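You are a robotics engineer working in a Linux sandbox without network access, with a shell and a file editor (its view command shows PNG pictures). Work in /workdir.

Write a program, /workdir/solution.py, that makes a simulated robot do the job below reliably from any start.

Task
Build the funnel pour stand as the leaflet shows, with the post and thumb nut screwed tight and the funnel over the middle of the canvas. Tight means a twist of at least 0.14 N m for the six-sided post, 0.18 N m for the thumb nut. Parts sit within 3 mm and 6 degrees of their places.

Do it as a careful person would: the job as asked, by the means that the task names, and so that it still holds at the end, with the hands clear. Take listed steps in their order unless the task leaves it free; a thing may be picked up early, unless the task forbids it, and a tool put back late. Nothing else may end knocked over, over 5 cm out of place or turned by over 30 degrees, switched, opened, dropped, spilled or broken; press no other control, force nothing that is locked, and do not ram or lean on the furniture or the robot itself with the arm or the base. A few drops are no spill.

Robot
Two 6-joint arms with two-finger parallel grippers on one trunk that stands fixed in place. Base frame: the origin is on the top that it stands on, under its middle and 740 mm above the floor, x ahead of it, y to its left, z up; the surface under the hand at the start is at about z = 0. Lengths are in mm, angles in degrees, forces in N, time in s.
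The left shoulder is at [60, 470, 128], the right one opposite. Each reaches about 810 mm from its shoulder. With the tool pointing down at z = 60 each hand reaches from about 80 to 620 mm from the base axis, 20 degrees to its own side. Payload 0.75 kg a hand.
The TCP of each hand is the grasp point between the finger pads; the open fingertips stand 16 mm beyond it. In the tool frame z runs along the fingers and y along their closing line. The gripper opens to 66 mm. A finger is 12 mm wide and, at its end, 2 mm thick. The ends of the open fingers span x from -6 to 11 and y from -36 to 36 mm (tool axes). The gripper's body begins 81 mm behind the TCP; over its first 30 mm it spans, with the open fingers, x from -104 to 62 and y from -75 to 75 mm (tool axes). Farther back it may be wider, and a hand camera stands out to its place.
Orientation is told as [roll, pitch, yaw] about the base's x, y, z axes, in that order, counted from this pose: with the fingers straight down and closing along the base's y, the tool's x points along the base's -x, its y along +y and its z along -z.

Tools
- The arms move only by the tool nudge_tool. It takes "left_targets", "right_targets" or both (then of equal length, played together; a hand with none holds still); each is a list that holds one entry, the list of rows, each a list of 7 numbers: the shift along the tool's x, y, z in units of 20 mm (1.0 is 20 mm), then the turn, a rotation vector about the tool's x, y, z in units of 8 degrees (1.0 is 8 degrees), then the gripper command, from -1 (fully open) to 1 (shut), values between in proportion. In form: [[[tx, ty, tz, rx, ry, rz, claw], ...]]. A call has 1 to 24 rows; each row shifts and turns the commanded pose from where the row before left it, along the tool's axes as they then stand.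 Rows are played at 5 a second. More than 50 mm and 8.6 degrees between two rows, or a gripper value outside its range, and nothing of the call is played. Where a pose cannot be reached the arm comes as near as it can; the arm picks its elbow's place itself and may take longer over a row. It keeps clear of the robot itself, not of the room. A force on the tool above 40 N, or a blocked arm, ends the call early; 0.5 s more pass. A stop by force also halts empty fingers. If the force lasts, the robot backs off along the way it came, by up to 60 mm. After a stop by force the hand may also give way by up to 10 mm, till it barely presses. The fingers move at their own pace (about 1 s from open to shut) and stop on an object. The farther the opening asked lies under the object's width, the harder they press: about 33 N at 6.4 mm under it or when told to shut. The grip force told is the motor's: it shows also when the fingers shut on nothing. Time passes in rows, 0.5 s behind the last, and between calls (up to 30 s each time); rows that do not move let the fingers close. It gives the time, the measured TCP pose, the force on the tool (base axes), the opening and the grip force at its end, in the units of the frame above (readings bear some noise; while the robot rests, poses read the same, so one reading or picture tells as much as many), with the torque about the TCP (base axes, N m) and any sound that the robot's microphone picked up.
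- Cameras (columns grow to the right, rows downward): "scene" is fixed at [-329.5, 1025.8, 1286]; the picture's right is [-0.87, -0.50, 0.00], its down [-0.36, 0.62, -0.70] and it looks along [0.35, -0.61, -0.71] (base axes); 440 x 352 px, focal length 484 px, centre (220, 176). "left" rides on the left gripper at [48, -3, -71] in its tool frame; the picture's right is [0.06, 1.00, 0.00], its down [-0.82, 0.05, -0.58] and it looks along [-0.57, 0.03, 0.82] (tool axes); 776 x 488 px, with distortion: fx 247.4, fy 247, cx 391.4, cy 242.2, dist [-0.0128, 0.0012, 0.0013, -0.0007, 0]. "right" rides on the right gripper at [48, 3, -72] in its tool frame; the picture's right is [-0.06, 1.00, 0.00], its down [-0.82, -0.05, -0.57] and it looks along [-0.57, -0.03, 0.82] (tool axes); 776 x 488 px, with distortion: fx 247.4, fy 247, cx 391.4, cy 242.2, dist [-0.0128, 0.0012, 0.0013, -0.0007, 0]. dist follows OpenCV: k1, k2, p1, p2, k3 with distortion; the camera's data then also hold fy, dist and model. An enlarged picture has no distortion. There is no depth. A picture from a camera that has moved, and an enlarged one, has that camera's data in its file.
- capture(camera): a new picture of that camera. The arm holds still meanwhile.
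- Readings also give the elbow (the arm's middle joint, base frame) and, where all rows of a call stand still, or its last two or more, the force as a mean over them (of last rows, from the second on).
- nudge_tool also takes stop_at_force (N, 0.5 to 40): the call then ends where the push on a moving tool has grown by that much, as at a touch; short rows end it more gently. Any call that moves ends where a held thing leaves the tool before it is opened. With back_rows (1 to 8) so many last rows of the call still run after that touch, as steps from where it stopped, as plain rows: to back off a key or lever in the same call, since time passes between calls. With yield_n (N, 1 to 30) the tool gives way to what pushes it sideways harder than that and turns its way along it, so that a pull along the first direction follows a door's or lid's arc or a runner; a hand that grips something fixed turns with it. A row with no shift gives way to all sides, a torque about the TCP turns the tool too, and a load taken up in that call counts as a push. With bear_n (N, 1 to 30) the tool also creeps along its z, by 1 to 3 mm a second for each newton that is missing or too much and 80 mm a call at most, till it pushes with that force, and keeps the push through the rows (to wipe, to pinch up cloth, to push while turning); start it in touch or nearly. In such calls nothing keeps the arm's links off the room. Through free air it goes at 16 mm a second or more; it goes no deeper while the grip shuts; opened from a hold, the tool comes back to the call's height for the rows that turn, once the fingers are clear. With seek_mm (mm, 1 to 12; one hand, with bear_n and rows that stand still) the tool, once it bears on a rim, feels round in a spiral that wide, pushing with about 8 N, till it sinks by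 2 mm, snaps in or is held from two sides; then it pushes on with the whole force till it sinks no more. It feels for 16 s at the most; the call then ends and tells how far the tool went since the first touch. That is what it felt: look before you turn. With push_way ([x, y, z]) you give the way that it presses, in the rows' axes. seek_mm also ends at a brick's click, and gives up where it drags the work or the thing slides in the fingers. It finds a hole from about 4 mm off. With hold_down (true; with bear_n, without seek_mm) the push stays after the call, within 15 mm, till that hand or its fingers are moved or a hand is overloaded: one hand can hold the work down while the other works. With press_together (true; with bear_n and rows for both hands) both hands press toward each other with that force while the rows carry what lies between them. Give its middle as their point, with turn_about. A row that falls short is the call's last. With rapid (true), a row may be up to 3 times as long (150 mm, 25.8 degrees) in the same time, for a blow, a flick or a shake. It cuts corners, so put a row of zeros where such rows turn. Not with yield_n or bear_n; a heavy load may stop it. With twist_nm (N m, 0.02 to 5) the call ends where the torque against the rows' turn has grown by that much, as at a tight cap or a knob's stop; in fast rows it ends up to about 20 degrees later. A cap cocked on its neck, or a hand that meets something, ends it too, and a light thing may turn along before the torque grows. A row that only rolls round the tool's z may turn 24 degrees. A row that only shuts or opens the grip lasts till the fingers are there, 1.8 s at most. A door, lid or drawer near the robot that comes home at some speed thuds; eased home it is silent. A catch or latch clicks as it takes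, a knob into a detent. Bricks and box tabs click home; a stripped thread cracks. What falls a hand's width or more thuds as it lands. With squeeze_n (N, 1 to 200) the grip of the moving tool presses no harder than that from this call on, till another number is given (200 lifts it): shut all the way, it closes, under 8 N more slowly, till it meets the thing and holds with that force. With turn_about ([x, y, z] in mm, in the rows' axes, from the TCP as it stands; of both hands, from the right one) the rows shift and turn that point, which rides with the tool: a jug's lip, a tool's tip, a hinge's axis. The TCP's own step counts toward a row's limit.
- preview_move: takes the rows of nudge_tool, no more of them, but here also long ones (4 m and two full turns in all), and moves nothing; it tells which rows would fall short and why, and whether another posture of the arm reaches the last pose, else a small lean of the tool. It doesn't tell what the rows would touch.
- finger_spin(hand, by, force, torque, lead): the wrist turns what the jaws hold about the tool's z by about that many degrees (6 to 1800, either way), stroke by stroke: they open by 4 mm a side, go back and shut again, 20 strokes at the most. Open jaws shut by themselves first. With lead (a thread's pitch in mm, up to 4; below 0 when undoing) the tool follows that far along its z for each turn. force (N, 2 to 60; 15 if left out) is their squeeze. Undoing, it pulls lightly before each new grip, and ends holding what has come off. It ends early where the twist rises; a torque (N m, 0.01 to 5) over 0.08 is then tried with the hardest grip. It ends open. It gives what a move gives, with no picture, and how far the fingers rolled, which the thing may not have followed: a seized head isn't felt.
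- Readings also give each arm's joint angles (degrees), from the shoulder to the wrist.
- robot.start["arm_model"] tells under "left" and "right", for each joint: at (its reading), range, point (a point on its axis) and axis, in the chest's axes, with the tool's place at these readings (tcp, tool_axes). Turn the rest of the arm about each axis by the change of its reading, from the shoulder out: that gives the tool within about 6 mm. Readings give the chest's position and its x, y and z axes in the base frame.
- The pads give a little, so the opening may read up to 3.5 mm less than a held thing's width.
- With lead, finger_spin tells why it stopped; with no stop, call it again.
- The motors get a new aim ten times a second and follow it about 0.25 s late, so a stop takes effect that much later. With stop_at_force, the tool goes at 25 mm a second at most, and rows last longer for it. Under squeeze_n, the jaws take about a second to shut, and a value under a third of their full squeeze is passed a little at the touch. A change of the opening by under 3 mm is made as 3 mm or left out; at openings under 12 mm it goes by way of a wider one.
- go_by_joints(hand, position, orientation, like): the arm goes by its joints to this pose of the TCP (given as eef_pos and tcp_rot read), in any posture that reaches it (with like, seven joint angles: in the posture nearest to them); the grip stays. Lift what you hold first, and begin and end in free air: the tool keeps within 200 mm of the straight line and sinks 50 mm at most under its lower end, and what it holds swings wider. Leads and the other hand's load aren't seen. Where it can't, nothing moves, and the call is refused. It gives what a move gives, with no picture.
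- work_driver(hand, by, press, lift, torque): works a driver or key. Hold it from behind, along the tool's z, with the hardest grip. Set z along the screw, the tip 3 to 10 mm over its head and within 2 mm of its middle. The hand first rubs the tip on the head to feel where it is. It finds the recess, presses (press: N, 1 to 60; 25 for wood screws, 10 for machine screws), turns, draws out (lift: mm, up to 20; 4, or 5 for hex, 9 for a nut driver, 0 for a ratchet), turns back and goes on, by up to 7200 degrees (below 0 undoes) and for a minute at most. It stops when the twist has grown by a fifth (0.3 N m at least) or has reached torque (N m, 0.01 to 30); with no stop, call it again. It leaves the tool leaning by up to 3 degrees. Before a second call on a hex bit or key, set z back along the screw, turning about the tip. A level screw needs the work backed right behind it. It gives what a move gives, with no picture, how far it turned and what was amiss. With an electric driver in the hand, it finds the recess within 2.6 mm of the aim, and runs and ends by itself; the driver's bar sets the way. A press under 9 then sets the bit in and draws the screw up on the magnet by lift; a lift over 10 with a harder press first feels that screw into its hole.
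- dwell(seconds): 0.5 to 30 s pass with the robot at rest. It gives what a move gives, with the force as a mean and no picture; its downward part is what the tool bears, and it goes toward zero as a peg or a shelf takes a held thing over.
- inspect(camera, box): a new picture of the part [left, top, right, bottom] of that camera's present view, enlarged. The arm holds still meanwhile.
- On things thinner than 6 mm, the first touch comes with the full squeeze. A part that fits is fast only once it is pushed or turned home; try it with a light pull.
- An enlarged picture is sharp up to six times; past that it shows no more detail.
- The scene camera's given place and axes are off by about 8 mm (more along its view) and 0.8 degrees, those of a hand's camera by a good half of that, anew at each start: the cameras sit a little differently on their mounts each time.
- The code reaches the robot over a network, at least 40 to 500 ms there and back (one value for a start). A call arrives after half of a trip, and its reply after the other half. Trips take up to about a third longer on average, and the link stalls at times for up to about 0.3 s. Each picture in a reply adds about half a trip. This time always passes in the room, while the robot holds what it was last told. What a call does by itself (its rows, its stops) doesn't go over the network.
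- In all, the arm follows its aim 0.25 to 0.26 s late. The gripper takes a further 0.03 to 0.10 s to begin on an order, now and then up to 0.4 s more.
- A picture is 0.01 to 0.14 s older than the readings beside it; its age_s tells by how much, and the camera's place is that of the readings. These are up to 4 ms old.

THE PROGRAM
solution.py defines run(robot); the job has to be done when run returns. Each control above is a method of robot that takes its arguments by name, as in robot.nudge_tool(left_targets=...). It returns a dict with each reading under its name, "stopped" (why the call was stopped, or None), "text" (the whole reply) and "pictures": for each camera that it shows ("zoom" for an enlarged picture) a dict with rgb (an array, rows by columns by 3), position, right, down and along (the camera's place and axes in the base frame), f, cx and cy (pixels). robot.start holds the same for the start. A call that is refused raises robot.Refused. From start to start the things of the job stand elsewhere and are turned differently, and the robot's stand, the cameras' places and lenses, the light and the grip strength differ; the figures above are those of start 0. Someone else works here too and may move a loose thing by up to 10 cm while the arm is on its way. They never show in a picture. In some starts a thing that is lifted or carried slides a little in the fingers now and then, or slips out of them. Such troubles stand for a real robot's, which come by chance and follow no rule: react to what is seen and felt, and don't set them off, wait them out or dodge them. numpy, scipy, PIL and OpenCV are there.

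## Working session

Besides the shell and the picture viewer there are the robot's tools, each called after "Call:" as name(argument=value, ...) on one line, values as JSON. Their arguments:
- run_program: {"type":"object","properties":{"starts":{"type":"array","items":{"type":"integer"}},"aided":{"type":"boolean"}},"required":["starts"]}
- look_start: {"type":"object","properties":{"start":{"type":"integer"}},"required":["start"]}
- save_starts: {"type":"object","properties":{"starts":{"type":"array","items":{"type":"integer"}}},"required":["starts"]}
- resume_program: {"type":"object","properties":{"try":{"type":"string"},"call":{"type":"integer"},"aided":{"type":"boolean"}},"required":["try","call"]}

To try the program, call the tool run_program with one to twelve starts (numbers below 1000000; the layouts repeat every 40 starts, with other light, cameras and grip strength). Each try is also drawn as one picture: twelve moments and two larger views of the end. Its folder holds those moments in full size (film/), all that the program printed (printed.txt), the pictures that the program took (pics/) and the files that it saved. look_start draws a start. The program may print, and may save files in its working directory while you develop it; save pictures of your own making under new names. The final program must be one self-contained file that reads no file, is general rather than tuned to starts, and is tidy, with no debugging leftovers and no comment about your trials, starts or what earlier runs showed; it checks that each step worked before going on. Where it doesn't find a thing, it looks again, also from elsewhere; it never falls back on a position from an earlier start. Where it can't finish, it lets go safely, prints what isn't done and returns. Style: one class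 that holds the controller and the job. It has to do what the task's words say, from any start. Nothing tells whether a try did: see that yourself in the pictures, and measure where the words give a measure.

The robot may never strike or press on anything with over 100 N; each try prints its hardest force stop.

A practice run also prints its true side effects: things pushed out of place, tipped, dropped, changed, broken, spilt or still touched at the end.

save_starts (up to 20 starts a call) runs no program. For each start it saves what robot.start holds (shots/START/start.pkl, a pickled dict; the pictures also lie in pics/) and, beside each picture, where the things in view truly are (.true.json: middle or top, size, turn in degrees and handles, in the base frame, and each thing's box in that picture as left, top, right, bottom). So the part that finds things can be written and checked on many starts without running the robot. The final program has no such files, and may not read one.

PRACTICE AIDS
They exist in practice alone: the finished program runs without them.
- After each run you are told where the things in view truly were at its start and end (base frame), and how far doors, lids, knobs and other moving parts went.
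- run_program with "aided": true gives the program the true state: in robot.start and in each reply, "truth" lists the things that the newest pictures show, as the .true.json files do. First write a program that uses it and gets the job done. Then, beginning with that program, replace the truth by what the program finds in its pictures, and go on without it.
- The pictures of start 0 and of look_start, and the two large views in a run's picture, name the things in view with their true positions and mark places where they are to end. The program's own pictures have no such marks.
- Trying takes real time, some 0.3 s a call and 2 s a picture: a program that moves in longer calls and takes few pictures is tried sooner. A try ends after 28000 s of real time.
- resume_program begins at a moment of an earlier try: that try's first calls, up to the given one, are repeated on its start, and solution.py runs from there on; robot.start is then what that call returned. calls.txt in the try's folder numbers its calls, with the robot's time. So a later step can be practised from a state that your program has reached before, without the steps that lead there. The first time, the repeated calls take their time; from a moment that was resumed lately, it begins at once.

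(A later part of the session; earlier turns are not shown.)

```bash
cd /workdir; sed -n 1,400p src/m_control.py
```

```text
# ---------------------------------------------------------------- the controller and the job

PARTS = ["canvas", "funnel", "ring arm", "divider", "nut", "sleeve"] + 4 * ["riser"]
# What a part is put on, the point of that which it aims at, and the part's pose from there in the pan's axes.
SEATS = {"canvas": ("pan", MIDDLE, shift(30 * Z)), "post": ("pan", STUD, np.eye(4)),
         "sleeve": ("post", 151 * Z, shift(-83 * Z)), "ring arm": ("post", 151 * Z, shift(-33 * Z) @ turn(Z, -90)),
         "nut": ("post", 151 * Z, shift(-13 * Z)), "funnel": ("ring arm", 105 * X, shift(-42 * Z)),
         "divider": ("funnel", 74 * Z, shift(-21 * Z))}
SURVEY = [(0, 0, 0, 0, 420), (-110, -20, 10, -20, 340), (-80, 0, 110, -10, 330), (30, 20, 70, 0, 340),
          (110, 10, -10, 20, 360), (0, -20, -100, 15, 350), (70, -170, -60, 15, 340), (-40, -230, -120, 20, 350),
          (-20, -240, -10, 5, 340)]
LEAD = np.array([9, 4, 4, 3, 3, 3])
FIRM, TIGHT = 0.22, 0.34
NUT_DRAG = 1.2


class Setback(Exception):
    """A step went wrong. It may be tried again from a fresh look."""


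def check(good, trouble):
    if not good:
        raise Setback(trouble)
    return good


class FunnelStand:
    def __init__(self, robot):
        self.robot = robot
        self.left, self.right = self.arms = [make_arm(robot.start, hand) for hand in ("left", "right")]
        self.fixtures, self.parts, self.pan = [], [], None
        self.cloths, self.fallen, self.canvas_laid = np.zeros((0, 3)), None, False
        self.note(robot.start)

    # ------------------------------------------------------------ what is where

    def things(self, *but):
        """Everything known on the table, but for these and for what the hands hold."""
        but = [*but, *(arm.held for arm in self.arms)]
        return [thing for thing in [*self.fixtures, self.pan, *self.parts] if thing and all(thing is not b for b in but)]

    def blockers(self, *but):
        held = [arm.held for arm in self.arms if arm.held and all(arm.held is not b for b in but)]
        return [thing for thing in self.things(*but) if thing.name != "board"] + held

    def scene(self, *but):
        return make_scene(self.things(*but), np.vstack([self.cloths, ROBOT]))

    def named(self, name):
        return next(thing for thing in [*self.fixtures, self.pan, *self.parts] if thing.name == name)

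    def arm_for(self, point):
        return min(self.arms, key=lambda arm: length(arm.shoulder - point))

    def over(self, base):
        """A board or the pan, and the things on it."""
        into, size = inverse(base.pose), base.shape.corners.max(0)
        return [thing for thing in self.things() if (abs(apply(into, middle_of(thing))) < size)[:2].all()]

    def carry(self, base, pose):
        """Takes a board or the pan to have that pose, and the things on it to have gone along."""
        move = pose @ inverse(base.pose)
        for thing in self.over(base):
            thing.pose = pose if thing is base else move @ thing.pose

    # ------------------------------------------------------------ moving

    def note(self, reply):
        self.reading = reply
        for arm in self.arms:
            arm.q = told_joints(arm, read_pose(reply, arm.hand))
            arm.gap = reply[arm.hand + "_finger_gap"]
            arm.tool = true_tool(arm, arm.q)
            if arm.held:
                arm.held.pose = arm.tool @ arm.grip

    def send(self, arm, moves, **options):
        """Plays the rows; tells why the robot stopped short, if it did."""
        rows = [[*(move[:3] / 20).tolist(), *(move[3:] / 8).tolist(), float(arm.claw)] for move in moves]
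        self.note(self.robot.nudge_tool(**{arm.hand + "_targets": [rows]}, **options))
        stopped = self.reading["stopped"]
        if stopped:
            arm.play = -0.3 * joint_slack(arm, arm.q)[0]
        if "left the tool" in str(stopped) or arm.held and arm.gap < arm.width - 8:
            part, arm.held = arm.held, None
            if part:
                self.fallen = part
                part.pose = shift((FLOOR - apply(part.pose, part.skin)[:, 2].min()) * Z) @ part.pose
            raise Setback(f"the {arm.hand} hand lost its hold")
        return stopped

    def follow(self, arm, path, touching=False):
        """Leads the joints through a list of angles, ahead of them by their sag and by the play of their friction."""
        path = np.vstack([arm.q, path])
        sag, most = joint_slack(arm, path)
        plays = [arm.play]
        for step, limit in zip(np.diff(path, axis=0), most[1:]):
            play, way = np.clip(plays[-1], -limit, limit), np.sign(step)
            plays.append(play + (way * limit - play) * ramp(abs(step), 0, 0.08))
        poses = told_tool(arm, path + plays + sag)
        moves = []
        for move in inverse(poses[:-1]) @ poses[1:]:
            count = 1 + int(max(length(move[:3, 3]) / 48, length(twist_of(move)[3:]) / 8.3))
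            parts = np.array([motion(twist_of(move) * k / count) for k in range(count + 1)])
            moves += [twist_of(part) for part in inverse(parts[:-1]) @ parts[1:]]
        for first in range(0, len(moves), 24):
            stopped = self.send(arm, moves[first:first + 24])
            if stopped:
                check(touching, f"the {arm.hand} arm was stopped: {stopped}")
                return
        arm.play = path[-1] + plays[-1] - arm.q
        if not touching:
            sliding = way * (arm.q - path[max(0, len(path) - 4)]) > 0.1
            arm.play = np.where(sliding, way * limit, np.clip(arm.play, -limit, limit))

    def glide(self, arm, goal, stride=12, touching=False):
        """Moves the tool in a straight line, by about that many mm a row."""
        move = twist_of(inverse(arm.tool) @ goal)
        count = 2 + int(max(length(move[:3]) / stride, length(move[3:]) / min(stride, 6)))
        path = joints_for(arm, np.array([between(arm.tool, goal, (k + 1) / count) for k in range(count)]))
        check(abs(np.diff([arm.q, *path], axis=0)).max() < 40 and leeway(arm, path[-1]) > -4, "a pose is out of reach")
        self.follow(arm, path, touching)

    def settle(self, arm, goal, within=0.8):
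        for _ in range(4):
            if length(twist_of(inverse(arm.tool) @ goal) * [1, 1, 0.5, 0.8, 0.8, 0.5]) < within:
                break
            self.glide(arm, goal)
            check(length((arm.tool - goal)[:3, 3]) < 14, f"something is in the {arm.hand} hand's way")

    def sweep(self, arm, corners):
        """Moves the joints together, from one set of angles to the next."""
        path, pace = [arm.q], (18, 5) if arm.held else (30, 6.5)
        for corner in corners:
            poses = told_tool(arm, np.linspace(path[-1], corner, 21))
            moves = np.array([twist_of(move) for move in inverse(poses[:-1]) @ poses[1:]])
            count = 1 + int(20 * (length(moves.reshape(-1, 2, 3)) / pace).max())
            path += [*np.linspace(path[-1], corner, count + 1)[1:], corner]
        self.follow(arm, path[1:])

    def travel(self, arm, goal):
        """Goes to a pose in free air by a way that is clear, the other arm having made room."""
        for other in self.arms:
            if other is not arm:
                self.park(other)
        arm.parked = False
        self.sweep(arm, check(route(arm, self.scene(), goal), "there is no free way"))

    def park(self, arm):
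        if not arm.parked:
            self.sweep(arm, check(route(arm, self.scene(), tool_pose((200, arm.side * 350, 260))), "there is no free way"))
            arm.parked = True

    def set_gap(self, arm, gap, squeeze=200):
        if arm.claw != 1 - gap / 33:
            arm.claw = 1 - gap / 33
            self.send(arm, np.zeros((2, 6)), squeeze_n=squeeze)

    def back_off(self, arm, by=45):
        """Draws the hand back along its fingers, as far as the arm reaches."""
        self.glide(arm, within_reach(arm, arm.tool @ shift(-by * Z), 0), 8)

    def release(self, arm, gap):
        """Lets go, to that opening or as much wider as there is room for, and draws back."""
        arm.held = None
        self.glide(arm, arm.tool)
        self.set_gap(arm, widest_gap(self.scene(), arm.tool, gap))
        self.back_off(arm)

    def roll(self, arm, degrees, **options):
        """Turns the wrist alone; tells why it stopped short, if it did."""
        count = int(np.clip(abs(degrees) / 5, 1, 24))
        return self.send(arm, count * [np.r_[0, 0, 0, 0, 0, degrees / count]], **options)

    # ------------------------------------------------------------ looking

    def look(self, arm, thing=None, below=0):
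        """The hand's picture and, if a thing is given, an enlarged one of it, or of its hub and so much under that."""
        self.note(self.robot.dwell(seconds=0.5))
        views = [make_view(self.robot.capture(camera=arm.hand)["pictures"][arm.hand], arm, self.reading)]
        if thing:
            corners = thing.shape.corners[length(thing.shape.corners[:, :2]) < (35 if below else np.inf)]
            margins = np.vstack([14 * STAR, 12 * STAR - below * Z])
            pixels = project(views[0], apply(thing.pose, corners)[:, None] + margins).reshape(-1, 2)
            box = np.clip([pixels.min(0), pixels.max(0)], 0, views[0].size).round().astype(int)
            if 8 < np.ptp(box, axis=0).min() and np.ptp(box, axis=0).max() < 420:
                reply = self.robot.inspect(camera=arm.hand, box=box.ravel().tolist())
                views.append(make_view(reply["pictures"]["zoom"], arm, self.reading))
        return views

    def look_round(self, point, distance, count, thing=None):
        """Pictures of a place from several sides."""
        arm, views = self.arm_for(point), []
        marks = apply(thing.pose, RIM) if thing and thing.name == "canvas" and thing.built else point + 12 * STAR
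        for _ in range(count):
            eyes = [view.eye for view in views]
            self.travel(arm, plan_sight(arm, self.scene(), self.blockers(thing), marks, distance, eyes))
            self.set_gap(arm, OPEN)
            views += self.look(arm, thing)
        return views

    def scan(self, arm):
        """Looks over the arm's side of the table, and learns the arm's errors from the board that lies there."""
        board, views = make_thing("board", shift((330, arm.side * 265, 0))), []
        set_errors(arm, np.zeros(18))
        arm.parked = False
        for x, y, yaw, lean, distance in SURVEY:
            tool = sight(arm, board.pose[:3, 3] + (x, arm.side * y, 0), arm.side * yaw, lean, distance)
            self.sweep(arm, [joints_for(arm, within_reach(arm, tool))])
            views += self.look(arm)
            arm.tint = find_tint(views)
            if len(views) == 1:
                board.pose = find_flat("board", views, [], [(180, 500), sorted(arm.side * np.array([100, 450]))])
            calibrate([arm], [board], views, (40, 30, 20, 10, 6) if len(views) < 5 else (15, 6))
            self.note(self.reading)
        self.sweep(arm, [joints_for(arm, tool_pose((200, arm.side * 350, 260)))])
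        return board, views

    def survey(self):
        """Finds out how the arms truly stand, and where everything is."""
        self.fixtures, self.parts, self.pan = [], [], None
        self.park(self.left)
        (funnel_board, views), (riser_board, more) = self.scan(self.right), self.scan(self.left)
        views, boards = views + more, [funnel_board, riser_board]
        centre = (funnel_board.pose + riser_board.pose)[:2, 3] / 2
        tray = make_thing("tray", find_flat("tray", views, [], centre[:, None] + [(-150, 120), (-70, 70)]))
        calibrate(self.arms, [*boards, tray], views, (25, 15, 10, 6, 4, 3, 2, 1.5, 1.5))
        self.note(self.reading)
        check(min(support(mark, views, [])[0] for mark in (*boards, tray)) > 0.45, "the boards and the pan aren't found")
        near = best_views(views, middle_of(tray), [])
        self.pan = make_thing("pan", max(tray.pose @ turn(Z, steps(0, 270, 90)),
                                         key=lambda pose: support(make_thing("pegs", pose), near, [])[0]))
        self.pan_yaw = heading(self.pan.pose[:3, 0])
        leaflets = [make_thing("leaflet", shift([*centre + (270, y), 0])) for y in steps(-60, 60, 30)]
        for leaflet in leaflets:
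            fit(leaflet, views, [], FLAT, 25)
        leaflet = max(leaflets, key=lambda leaflet: sum(support(leaflet, views, [])))
        self.fixtures = [*boards, leaflet, make_thing("block", riser_board.pose @ shift((-40, 0, 6))),
                         make_thing("holder", funnel_board.pose @ shift((75, 60, 6))),
                         make_thing("peg", funnel_board.pose @ shift((90, -22, 6))),
                         make_thing("peg", funnel_board.pose @ shift((90, -80, 6)))]
        self.cloths = find_cloths(views)
        homes = [riser_board if name in ("riser", "canvas") else funnel_board for name in PARTS]
        loose = [make_thing(name, home.pose @ shift(-300 * Z), SEATS.get(name)) for name, home in zip(PARTS, homes)]
        self.parts = [*loose, make_thing("post", self.fixtures[-1].pose, SEATS["post"])]
        for part, home in zip(loose, homes):
            own = [view for view in views if view.arm is self.arm_for(middle_of(home))]
            if not self.detect(part, own, middle_of(home), 220, 0.3):
                self.search(part)

    def detect(self, part, views, point, radius, least=0.42, poses=()):
        """Looks for the part in these views, within that radius of the point; tells whether it is found."""
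        blockers, scene, area = self.blockers(part), self.scene(), point[:2, None] + [-radius, radius]
        masks = blockers + [make_thing("cover", self.pan.pose)] * (part.name in ("riser", "canvas", "post"))
        seated = radius > 50 and part.seat and self.named(part.seat[0]).built
        if seated:
            poses = [*poses, best_turn(part, self.entry_of(part), views, blockers)]
        levels = [0] + [48] * any(other.name == "canvas" and other.built for other in self.parts)
        levels += [140] if seated and part.name == "divider" else []
        spots = [spot for level in levels for spot in likely_spots(part.name, views, masks, area, level, 1 + (radius > 50) * 2)]
        found = find(part.name, views, blockers, scene, spots, poses)
        if not (found and found.score[0] > least) and radius > 50 and part.name in ("riser", "post"):
            spots = grid(*(steps(low, high, 2.5) for low, high in area), [0]).reshape(-1, 3)
            spots[:, 2], least = ground(scene, spots), 0.5
            found = find(part.name, views, blockers, scene, [], traced_poses(part.name, views, blockers, spots))
        if found and found.score[0] > least:
            part.pose = tidied(found)
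            return True
        return False

    def search(self, part):
        """Looks for a part that isn't where it was: first near there, then all over the table."""
        part.built = False
        last = np.clip(middle_of(part), (180, -420, 15), (430, 420, 15))
        for point in [last, *sorted(grid((200, 400), (-380, -130, 130, 380), [15]).reshape(-1, 3), key=lambda p: length(p - last))]:
            if self.detect(part, self.look_round(point, 280, 3), point, 190):
                return
        raise Setback(f"the {part.name} isn't to be found")

    def study(self, part):
        """Measures a part's pose from two sides, and follows up any neighbour that has moved."""
        for _ in range(3):
            views = self.look_round(middle_of(part), 130 + 1.3 * part.shape.radius, 2, part)
            if length(middle_of(part)[:2] - self.pan.pose[:2, 3]) < 120:
                self.track_pan(views)
            if self.detect(part, views, middle_of(part), 25, poses=[part.pose]):
                break
            if not self.detect(part, views, middle_of(part), 130):
                self.search(part)
        else:
            raise Setback(f"the {part.name} can't be made out")
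        for other in self.parts:
            if other is not part and not other.built and gone(other, views, self.blockers(other)):
                if not self.detect(other, views, middle_of(other), 130, poses=[other.pose]):
                    self.detect(other, self.look_round(middle_of(other), 280, 2), middle_of(other), 130, poses=[other.pose])

    def gauge(self, *parts):
        """Measures built parts finely against the pan, in one look from above, taking them to be level."""
        views = self.look_round(middle_of(parts[0]), 130 + 1.3 * parts[0].shape.radius, 1, parts[0])
        steady = self.track_pan(views)
        for part in parts:
            level = shift([*part.pose[:2, 3], self.seat_of(part)[2, 3]]) @ turn(Z, heading(part.pose[:3, 0]))
            pale, blockers, spread = part.name == "canvas", self.blockers(part), (1.5, 1.5, 0.5, 0.1, 0.1, 1.5)
            seen = refit(make_thing(part.name, level), views, blockers, spread, 0 if pale else 7)
            if pale:
                traced = refit(make_thing("canvas", traced_canvas(level, views[0])), views, blockers, spread)
                seen = traced if traced.score[0] > seen.score[0] + 0.03 else seen
            if steady and seen.score[0] > (0.57 if pale else 0.45):
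                part.pose = seen.pose
            else:
                self.study(part)

    def track_pan(self, views):
        """Fits the pan to these views; tells whether they bear it out."""
        level = make_thing("pan", shift(self.pan.pose[:3, 3] * [1, 1, 0]) @ turn(Z, heading(self.pan.pose[:3, 0])))
        seen = refit(level, views, self.blockers(self.pan), (2.5, 2.5, 1, 0.15, 0.15, 1), 25)
        if merit(seen) > 1.15:
            self.carry(self.pan, seen.pose)
        return merit(seen) > 1.15

    def track_base(self, part, views):
        """Fits the pan, and what the part is to be put on, to these views."""
        base, found = self.named(part.seat[0]), self.track_pan(views)
        if base is not self.pan:
            spread, reach = ((0.7, 0.7, 0.3, 0.1, 0.1, 1), 0) if base.name == "post" else ((2, 2, 0.3, 0.2, 0.2, 1.5), 7)
            seen = refit(base, views, self.blockers(base), spread, reach)
            found = seen.score[0] > 0.4 or found and base.name == "post"
            base.pose = seen.pose if seen.score[0] > 0.4 else base.pose
        check(found, f"the {base.name} has moved")

    def study_pan(self):
        """Finds the pan anew, and follows the boards beside it."""
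        for count in (1, 2, 3):
            views = self.look_round(middle_of(self.pan), 250 + 30 * count, count, self.pan)
            if not self.track_pan(views):
                pose = find_flat("tray", views, self.blockers(self.pan), self.pan.pose[:2, 3:] + [-120, 120])
                self.carry(self.pan, pose @ turn(Z, 90 * round(heading((inverse(pose) @ self.pan.pose)[:3, 0]) / 90)))
                if not self.track_pan(views):
                    continue
            for board in self.fixtures[:2]:
                seen = refit(board, views, self.blockers(), (2, 2, 0.01, 0.01, 0.01, 1), 15)
                if seen.score[0] > 0.5 and length(twist_of(inverse(board.pose) @ seen.pose)) > 2:
                    self.carry(board, seen.pose)
            return
        raise Setback("the pan isn't to be found")

    def confirm(self, arm, part):
        """A last look, from just before the grasp, that the part is still there."""
        self.set_gap(arm, OPEN)
        views = self.look(arm, part)
        if part.built:
            self.track_pan(views)
        seen = refit(part, views[-1:], self.blockers(part), (2, 2, 0.2, 0.3, 0.3, 2))
        check(seen.score[0] > 0.42, f"the {part.name} has moved")
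        part.pose = seen.pose

    def measure_grip(self, arm, views):
        """Finds how the part sits in the fingers; tells whether the views show it."""
        part, blockers = arm.held, self.blockers(arm.held)
        best, most, sway = None, 0.35, min(18, 700 / part.shape.radius)
        spread, lead = ((2.5, 0.7, 2.5, 0.7, 2, 0.7), 0.1) if part.name == "canvas" else ((2, 0.5, 2, 1.5, sway / 2.5, 3), 0.03)
        spins = {"post": (0, 20, -20), "ring arm": (0, 7, -7), "divider": (0, 7, -7)}.get(part.name, [0])
        for slide, tilt, spin in sorted(grid((0, 7, -7), (0, sway, -sway, 2 * sway, -2 * sway), spins).reshape(-1, 3), key=length):
            guess = make_thing(part.name, arm.tool @ shift(slide * Z) @ turn(Y, tilt) @ arm.grip @ turn(Z, spin))
            seek(guess, views, blockers, spread, arm.tool @ shift(9 * Z))
            score = support(guess, views, blockers)[0]
            if score > most:
                best, most = guess, score + lead
            if most > 0.7:
                break
        if best:
            part.pose, arm.grip = best.pose, inverse(arm.tool) @ best.pose
        return bool(best)

    # ------------------------------------------------------------ handling

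    def take_hold(self, arm, part, width, squeeze=200):
        self.set_gap(arm, 0, squeeze)
        check(abs(arm.gap - width) < 6, f"the fingers missed the {part.name}")
        arm.held, arm.grip, arm.width, arm.source = part, inverse(arm.tool) @ part.pose, arm.gap, arm.tool
        part.built, part.facing = False, None

    def lift(self, arm, least=22):
        """Raises the held part straight up, till it is clear of whatever it stood on or in."""
        skin, points = apply(arm.held.pose, arm.held.skin), self.scene().points
        top = points[cKDTree(skin[:, :2]).query(points[:, :2])[0] < 5, 2].max(initial=0)
        rise = np.clip(top + 10 - skin[:, 2].min(), least, 100)
        self.glide(arm, within_reach(arm, shift(rise * Z) @ arm.tool, 0), 6)

    def pick(self, arm, part, grasp):
        grip = GRIPS[part.name]
        self.travel(arm, part.pose @ grasp @ BACK)
        self.confirm(arm, part)
        self.set_gap(arm, grip.wide)
        self.settle(arm, part.pose @ grasp @ shift(-25 * Z), 1.2)
        self.glide(arm, part.pose @ grasp, 6)
        self.settle(arm, part.pose @ grasp, 1.5)
        self.take_hold(arm, part, grip.width, grip.squeeze)
```

```bash
cd /workdir; sed -n 400,800p src/m_control.py
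```

```text
        self.take_hold(arm, part, grip.width, grip.squeeze)
        self.lift(arm)

    def seat_of(self, part):
        """Where the part belongs, given how the things under it stand."""
        base, point, pose = part.seat
        return frame(self.pan.pose[:3, :3], apply(self.named(base).pose, point)) @ pose

    def entry_of(self, part):
        """Where the part comes to rest when it is put on: on its seat, or at the start of its thread."""
        return self.seat_of(part) @ shift((THREADS[part.name].travel if part.name in THREADS else 0) * Z)

    def feel_down(self, arm, goal, level):
        """Sinks in short steps to that level over the goal, the wrist steering the part's foot; tells whether it got there."""
        heights = 7 * [np.inf] + [(arm.tool - goal)[2, 3]]
        while heights[-1] > level and heights[-8 if heights[-1] > level + 7 else -6] - heights[-1] > 1.5:
            wrist = apply(arm.tool, -arm.links[2] * Z)
            foot = arm.held.pose[:3, 3] - wrist
            miss = ((goal - arm.tool) @ arm.grip)[:3, 3] * [0.6, 0.6, 0]
            self.glide(arm, shift(wrist - 1.5 * Z) @ swing(foot, foot + miss) @ shift(-wrist) @ arm.tool)
            heights.append((arm.tool - goal)[2, 3])
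        return heights[-1] <= level

    def lower(self, arm, goal, mouth):
        """Lowers what the hand holds through the mouth of its seat and home; tells whether it went."""
        def height():
            return (arm.tool - goal)[2, 3]

        self.settle(arm, shift((mouth + 14) * Z) @ goal, 1.5)
        self.glide(arm, shift((mouth + 8) * Z) @ goal, 3)
        for _ in range(3):
            level = height() if self.feel_down(arm, goal, mouth - 4) else -3
            while level > -3 and height() < level + 5:
                level = min(level, height()) - 12 if height() > 14 else -3
                self.glide(arm, shift(level * Z) @ goal, 3, touching=True)
            if height() < min(4.5, mouth / 2):
                return True
            if arm.held.name not in ("riser", "post", "sleeve", "ring arm"):
                break
            before = height()
            self.send(arm, np.zeros((3, 6)), bear_n=6, seek_mm=3, push_way=(-arm.tool[2, :3]).tolist())
            miss = (arm.tool - goal)[:3, 3] * [1, 1, 0]
            if height() > before - 1.5 or length(miss) > 5:
                break
            goal = shift(miss) @ goal
        return False

    def insert(self, arm, part, place):
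        """Brings the held part over its seat, takes aim there and lowers it, a little aside if it doesn't go."""
        grip = GRIPS[part.name]
        for aside in [0 * X, 0 * X, *turn(Z, heading(place[:3, 0]) + np.array([0, 180, 60, 240, 120, 300]))[:, :3, 0]]:
            hover = shift((grip.mouth + 18) * Z) @ tool_at_seat(place, arm.grip, self.entry_of(part), grip.period)
            if length(twist_of(inverse(arm.tool) @ hover)) > 20:
                self.travel(arm, hover)
            self.settle(arm, hover, 3)
            views = self.look(arm, part, 30)
            check(self.measure_grip(arm, views[-1:]), f"the {part.name} can't be made out in the fingers")
            self.track_base(part, views)
            goal = shift(aside) @ tool_at_seat(place, arm.grip, self.entry_of(part), grip.period)
            check(strain(arm, goal) + crowding(self.scene(), grip.wide, goal) < np.inf, f"the {part.name} is held askew")
            if self.lower(arm, goal, grip.mouth):
                return
            self.glide(arm, shift((goal[2, 3] + grip.mouth + 12 - arm.tool[2, 3]) * Z) @ arm.tool, 5)
        raise Setback(f"the {part.name} won't go on")

    def set_down(self, arm, rest, place):
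        """Leaves the held part at a resting pose on the table."""
        part, grip = arm.held, GRIPS[arm.held.name]
        self.travel(arm, shift(20 * Z) @ tool_at_seat(place, arm.grip, rest, grip.period))
        self.measure_grip(arm, self.look(arm, part)[-1:])
        self.glide(arm, shift(-2 * Z) @ tool_at_seat(place, arm.grip, rest, grip.period), 3, touching=True)
        self.release(arm, grip.wide)

    def shove(self, plan, pinch, dip=0):
        """Pushes something with the fingers, or pinches it that much deeper and draws it along; tells how the hand moved.

        The joints are soft, so their aim runs ahead of them till they follow.
        """
        arm, goal = check(plan, "there is no room for the hand").arm, plan.move @ plan.tool
        self.travel(arm, plan.tool @ BACK)
        self.set_gap(arm, plan.gap)
        self.settle(arm, plan.tool @ shift(-20 * Z), 1.2)
        self.glide(arm, plan.tool, 6)
        self.settle(arm, plan.tool, 1.5)
        if dip:
            self.glide(arm, shift(-dip * Z) @ plan.tool, 3, touching=True)
        if pinch:
            self.set_gap(arm, 0, pinch)
        start, way = arm.tool, (goal - arm.tool)[:2, 3]
        target, aim = joints_for(arm, goal), None
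        for _ in range(14):
            rest = dot((goal - arm.tool)[:2, 3], unit(way))
            if rest < 0.15 + length(way) / 25 or not pinch and (arm.tool - goal)[2, 3] > 7:
                break
            if aim is None:
                aim = joints_for(arm, shift(2 * (dip or (goal - arm.tool)[2, 3]) * Z) @ arm.tool)
            share = min(0.8, 22 / rest, 1 / abs((target - arm.q) / LEAD).max())
            ahead = arm.q + np.clip(aim - arm.q + (target - arm.q) * share, -LEAD, LEAD)
            self.follow(arm, np.linspace(aim, ahead, 5), touching=True)
            check(arm.gap > 1, f"the {arm.hand} hand lost its hold")
            aim = None if self.reading["stopped"] else ahead
        return shift((arm.tool - start)[:3, 3] * [1, 1, 0])

    def free_hands(self):
        """Sets down what the hands hold, near by or else where it came from, and draws them back."""
        for arm in self.arms:
            if arm.held:
                self.lift(arm, 0)
                aside = arm.held.name in GRIPS and plan_put_aside(arm, self.scene())
                if aside:
                    self.set_down(arm, *aside)
                    continue
                self.travel(arm, within_reach(arm, shift(60 * Z) @ arm.source, 0))
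                self.glide(arm, arm.source, 3, touching=True)
            if not arm.parked:
                self.release(arm, min(arm.gap + 20, OPEN))

    def recover(self):
        """After a setback: frees the hands, and makes sure of the pan, of a part that fell and of the canvas."""
        self.free_hands()
        if self.pan:
            self.study_pan()
        if self.pan and self.pan.built:
            canvas, fallen = self.named("canvas"), self.fallen
            if fallen and self.canvas_laid:
                self.gauge(canvas)
            if fallen:
                self.study(fallen)
            self.fallen = None
            self.place_pan(30)
            if self.canvas_laid and (fallen or not canvas.built):
                self.install_canvas(1.2)

    # ------------------------------------------------------------ the steps of the job

    def place_pan(self, slack=8):
        """Slides the pan to where both arms can work on it."""
        for _ in range(9):
            goal = plan_pan_place(self.left, self.right, self.pan, self.things(*self.over(self.pan)), self.pan_yaw)
            way = length(twist_of(inverse(self.pan.pose) @ goal) * [1, 1, 0, 0, 0, 2])
            if way < slack:
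                break
            plan = plan_drag(self.arms, self.scene(self.pan), self.pan, between(self.pan.pose, goal, min(1, 90 / way)))
            self.carry(self.pan, self.shove(plan, 200, 3) @ self.pan.pose)
            self.release(plan.arm, plan.gap)
            self.study_pan()
        self.pan.built = True

    def on_seat(self, part):
        """Whether the part sits where it belongs; a threaded one anywhere along its thread."""
        miss = inverse(self.seat_of(part)) @ part.pose
        high = 2 + (THREADS[part.name].travel + GRIPS[part.name].mouth / 2 if part.name in THREADS else 1.5)
        turned = abs(wrap(heading(miss[:3, 0]), 90)) if part.name == "divider" else 0
        return length(miss[:2, 3]) < 6 and -9 < miss[2, 3] < high and angle(miss[:3, 2], Z) < 7 and turned < 4

    def install(self, part):
        """Moves a part onto its seat, by way of a new grasp if need be."""
        for _ in range(6):
            self.study(part)
            part.built = self.on_seat(part)
            if part.built:
                return
            seat = self.entry_of(part)
            plan = check(plan_move(self.arms, self.scene(part), part, seat), f"the {part.name} can't be grasped")
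            part.pose = plan.pose
            self.pick(plan.arm, part, plan.grasp)
            if plan.seat is not seat:
                self.set_down(plan.arm, plan.seat, plan.place)
                continue
            self.insert(plan.arm, part, plan.place)
            if part.name in THREADS and lean_of(plan.arm.tool) < 4:
                self.roll(plan.arm, 140 - plan.arm.q[5], twist_nm=FIRM)
            self.release(plan.arm, GRIPS[part.name].wide)
        raise Setback(f"the {part.name} doesn't stay on its seat")

    def install_riser(self, pin):
        """Puts on the pin the riser that is easiest to get at."""
        def room(riser):
            return self.scene(riser).tree.query(middle_of(riser) + 15 * Z)[0]

        loose = [part for part in self.parts if part.name == "riser" and not part.built]
        riser = max(loose, key=lambda riser: room(riser) + 1000 * (riser.seat is not None))
        riser.seat = "pan", pin, np.eye(4)
        self.install(riser)

    def move_canvas(self, canvas):
        """Pinches the canvas at an edge, and lays it on the risers, its far edge first."""
        props = props_under(self.scene(canvas), canvas)
        plans = (plan_canvas(arm, self.scene(canvas), canvas.pose, props, self.seat_of(canvas)) for arm in self.arms)
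        plan = check(len(props) and next(filter(None, plans), None), "the canvas can't be grasped")
        arm, (_, tilt) = plan.arm, plan.pick
        self.travel(arm, shift(-4 * Z) @ canvas_stances(canvas.pose, plan.grasp, props, tilt)[0] @ BACK)
        self.confirm(arm, canvas)
        under, holding = canvas_stances(canvas.pose, plan.grasp, props, tilt)
        self.settle(arm, shift(-4 * Z) @ under @ shift(-35 * Z), 1.5)
        self.glide(arm, shift(-4 * Z) @ under, 6)
        self.glide(arm, between(under, holding, 0.5), 4, touching=True)
        self.take_hold(arm, canvas, 17)
        arm.grip = inverse(plan.grasp)
        self.glide(arm, shift(25 * Z) @ holding, 5)
        arm.width = arm.gap

        spin, tilt = inverse(self.seat_of(canvas)) @ plan.place[0], plan.place[1]

        def stances():
            seat = self.seat_of(canvas)
            short = shift(-8 * unit((seat @ spin @ plan.grasp)[:3, 2]))
            return canvas_stances(short @ seat @ spin, inverse(arm.grip), riser_tops(short @ seat), tilt, True)

        self.travel(arm, shift(22 * Z) @ stances()[1])
        views = self.look(arm)
        self.measure_grip(arm, views)
        under, holding = stances()
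        self.settle(arm, shift(10 * Z) @ holding, 1.2)
        self.glide(arm, holding, 3, touching=True)
        arm.held = None
        self.set_gap(arm, OPEN)
        self.glide(arm, under, 3)
        self.glide(arm, shift(-5 * Z) @ under, 3)
        self.back_off(arm)
        canvas.pose, canvas.built = self.seat_of(canvas), True

    def install_canvas(self, slack=0.8):
        """Lays the canvas on the risers, if it isn't there, and centres it."""
        canvas = self.named("canvas")
        for _ in range(4):
            if not canvas.built:
                self.study(canvas)
            if self.on_risers(canvas) and self.centre_canvas(canvas, slack):
                self.canvas_laid = True
                return
            self.move_canvas(canvas)
        raise Setback("the canvas doesn't stay on the risers")

    def on_risers(self, canvas):
        miss = inverse(self.seat_of(canvas)) @ canvas.pose
        canvas.built = length(miss[:2, 3]) < 30 and abs(miss[2, 3]) < 4 and abs(wrap(heading(miss[:3, 0]), 180)) < 25
        return canvas.built

    def centre_canvas(self, canvas, slack):
        """Nudges the canvas till it is centred and square; tells whether it is still on the risers.

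        A push that fell short is made that much longer the next time.
        """
        beyond, side = np.zeros(4), None
        for attempt in range(12):
            self.gauge(canvas)
            if not self.on_risers(canvas):
                return False
            seat = self.seat_of(canvas)
            canvas.pose = canvas.pose @ turn(Z, 180 * round(heading((inverse(seat) @ canvas.pose)[:3, 0]) / 180))
            miss, gaps = twist_of(inverse(seat) @ canvas.pose), standing_out(canvas.pose, seat)
            if length(miss[:2]) < slack + attempt / 8 and abs(miss[5]) < 2:
                return True
            if side is not None:
                beyond[side] += np.clip(0.8 * gaps[side].mean(), -2, 2)
            side = gaps.max(1).argmax()
            plan = plan_push(self.arms, self.scene(canvas), seat @ SIDES[side], gaps[side].max() + 6, beyond[side])
            if not plan and length(miss[:2]) < 2.5 and abs(miss[5]) < 5:
                return True
            self.shove(plan, 0)
            canvas.pose = shift(gaps[side].mean() * unit(plan.move[:3, 3])) @ canvas.pose
            self.release(plan.arm, plan.gap)
        raise Setback("the canvas won't come to its place")

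    def snug(self, arm):
        """Turns the wrist on in small steps till it bears the twist of a tight part; tells whether it came near that."""
        start, twists_felt = arm.q[5], [0]
        while twists_felt[-1] < TIGHT and arm.q[5] < start + 25 and len(twists_felt) < 20:
            self.send(arm, np.outer([1, 0, 0, 0], [0, 0, 0, 0, 0, 0.8 + 5 * (TIGHT - twists_felt[-1])]))
            twists_felt.append(-dot(self.reading[arm.hand + "_wrist_torque"], arm.tool[:3, 2]))
        return max(twists_felt) > TIGHT - 0.04

    def tighten(self, part):
        """Screws a part down stroke by stroke till it is tight. The fingers open while they still bear the twist.

        A grip beside the axis swings the hand round it, so the next grip is taken midway between the ends of that swing.
        """
        thread, grip, home = THREADS[part.name], GRIPS[part.name], self.seat_of(part)[:3, 3]
        above, near = np.clip(part.pose[2, 3] - home[2], 0, thread.travel), part.facing is not None
        arm = min(self.arms, key=lambda arm: length(arm.shoulder - home) - 25 * (arm is self.right))

        def stance(facing):
            return shift(home + above * Z) @ turn(Z, facing) @ grip.plain

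        facings = (part.facing if near else heading(part.pose[:3, 0])) + np.arange(0, 360, thread.flats)
        facing = facings[abs(joints_for(arm, stance(facings))[:, 5] + 125).argmin()]
        self.travel(arm, within_reach(arm, shift(25 * Z) @ stance(facing), 0))
        self.confirm(arm, part)
        self.set_gap(arm, 48)
        home[:2] = middle_of(part)[:2]
        for _ in range(int(2 * 360 * thread.travel / thread.pitch / thread.stroke)):
            self.settle(arm, stance(facing))
            self.set_gap(arm, 0)
            check(abs(arm.gap - grip.width) < 6, f"the fingers missed the {part.name}")
            start, wound = arm.tool, arm.q[5]
            tight = (near or self.roll(arm, thread.stroke, twist_nm=FIRM)) and self.snug(arm)
            home[:2], facing, near = (start + arm.tool)[:2, 3] / 2, heading(-arm.tool[:3, 0]), False
            self.set_gap(arm, 48)
            if tight:
                part.pose, part.facing = shift(self.seat_of(part)[:3, 3]) @ turn(Z, facing), facing
                self.release(arm, 48)
                return
            above = max(above - (arm.q[5] - wound) / 360 * thread.pitch, 0)
            self.glide(arm, shift(5 * Z) @ arm.tool)
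            self.roll(arm, -thread.flats * round((arm.q[5] + 125) / thread.flats))
            facing = heading(-arm.tool[:3, 0])
        raise Setback(f"the {part.name} doesn't come tight")

    def screw_on(self, part):
        self.install(part)
        self.tighten(part)
        self.study(part)
        check(abs((part.pose - self.seat_of(part))[2, 3]) < 3, f"the {part.name} isn't down")

    def ring_offset(self):
        """By how much the ring, or the funnel in it, is turned anticlockwise from over the canvas's middle."""
        ring, funnel, canvas = map(self.named, ("ring arm", "funnel", "canvas"))
        self.gauge(ring, *[funnel] * funnel.built)
        foot = self.seat_of(ring)[:3, 3]
        centre = funnel.pose[:3, 3] - ring.pose[:3, 3] if funnel.built else ring.pose[:3, 0]
        return wrap(heading(centre) - heading((canvas.pose + self.seat_of(canvas))[:3, 3] / 2 - foot))

    def turn_ring(self, aim, slack):
        """Turns the ring arm till its ring, or the funnel in it, lies that far anticlockwise of the canvas's middle.

        Each turn allows for the last one's miss. A long anticlockwise turn loosens the threads, so it is followed up.
        """
        ring, nut, beyond, aimed = self.named("ring arm"), self.named("nut"), 0, False
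        riders = [thing for thing in map(self.named, ("ring arm", "funnel", "divider")) if thing.built]
        for attempt in range(14):
            offset = self.ring_offset() - aim
            if abs(offset) < slack + attempt / 20:
                return
            beyond += aimed * np.clip(0.8 * offset, -1.5, 1.5)
            aimed = -5 < offset < 20
            move = turn_about(ring.pose[:3, 3], Z, -np.clip(offset + beyond, -20, 20))
            plan = plan_ring_turn(self.arms, self.scene(*riders), ring.pose, 20 if len(riders) > 1 else -2, move)
            self.shove(plan, 15)
            for rider in riders:
                rider.pose = move @ rider.pose
            self.release(plan.arm, plan.gap)
            if offset < -5 and nut.built:
                self.tighten(nut)
        raise Setback("the ring arm won't come to its place")

    def install_ring(self):
        """Puts the ring arm on and aligns it, allowing for how far the nut will drag it along."""
        self.install(self.named("ring arm"))
        self.turn_ring(NUT_DRAG, 0.8)

    def look_over(self):
        """A last check of what can shift, and the mending of it."""
        self.install_canvas(1.6)
        self.turn_ring(0, 1)
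        self.install(self.named("divider"))

    def withdraw(self):
        check(not any(arm.held for arm in self.arms), "a hand isn't free")
        for arm in self.arms:
            self.park(arm)

    def persist(self, step, mend):
        """Tries a step several times, mending things in between; tells whether it succeeded."""
        for attempt in range(8):
            try:
                if attempt:
                    mend()
                step()
                return True
            except (Setback, self.robot.Refused) as trouble:
                print("Setback:", trouble)
        return False

    def build(self):
        part = self.named
        todo = [("finding the parts", self.survey), ("placing the pan", self.place_pan),
                *((f"riser {k + 1}", lambda k=k: self.install_riser(PINS[k])) for k in range(4)),
                ("the canvas", self.install_canvas),
                ("the post", lambda: self.screw_on(part("post"))),
                ("the sleeve", lambda: self.install(part("sleeve"))),
                ("the ring arm", self.install_ring),
                ("the thumb nut", lambda: self.screw_on(part("nut"))),
                ("the ring arm's turn", lambda: self.turn_ring(0, 0.7)),
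                ("the funnel", lambda: self.install(part("funnel"))),
                ("the divider", lambda: self.install(part("divider"))),
                ("the last check", self.look_over)]
        while todo and self.persist(todo[0][1], self.recover):
            todo.pop(0)
        self.persist(self.withdraw, self.free_hands)
        print("Not done: " + ", ".join(what for what, _ in todo) if todo else "The stand is built.")


def run(robot):
    FunnelStand(robot).build()
```

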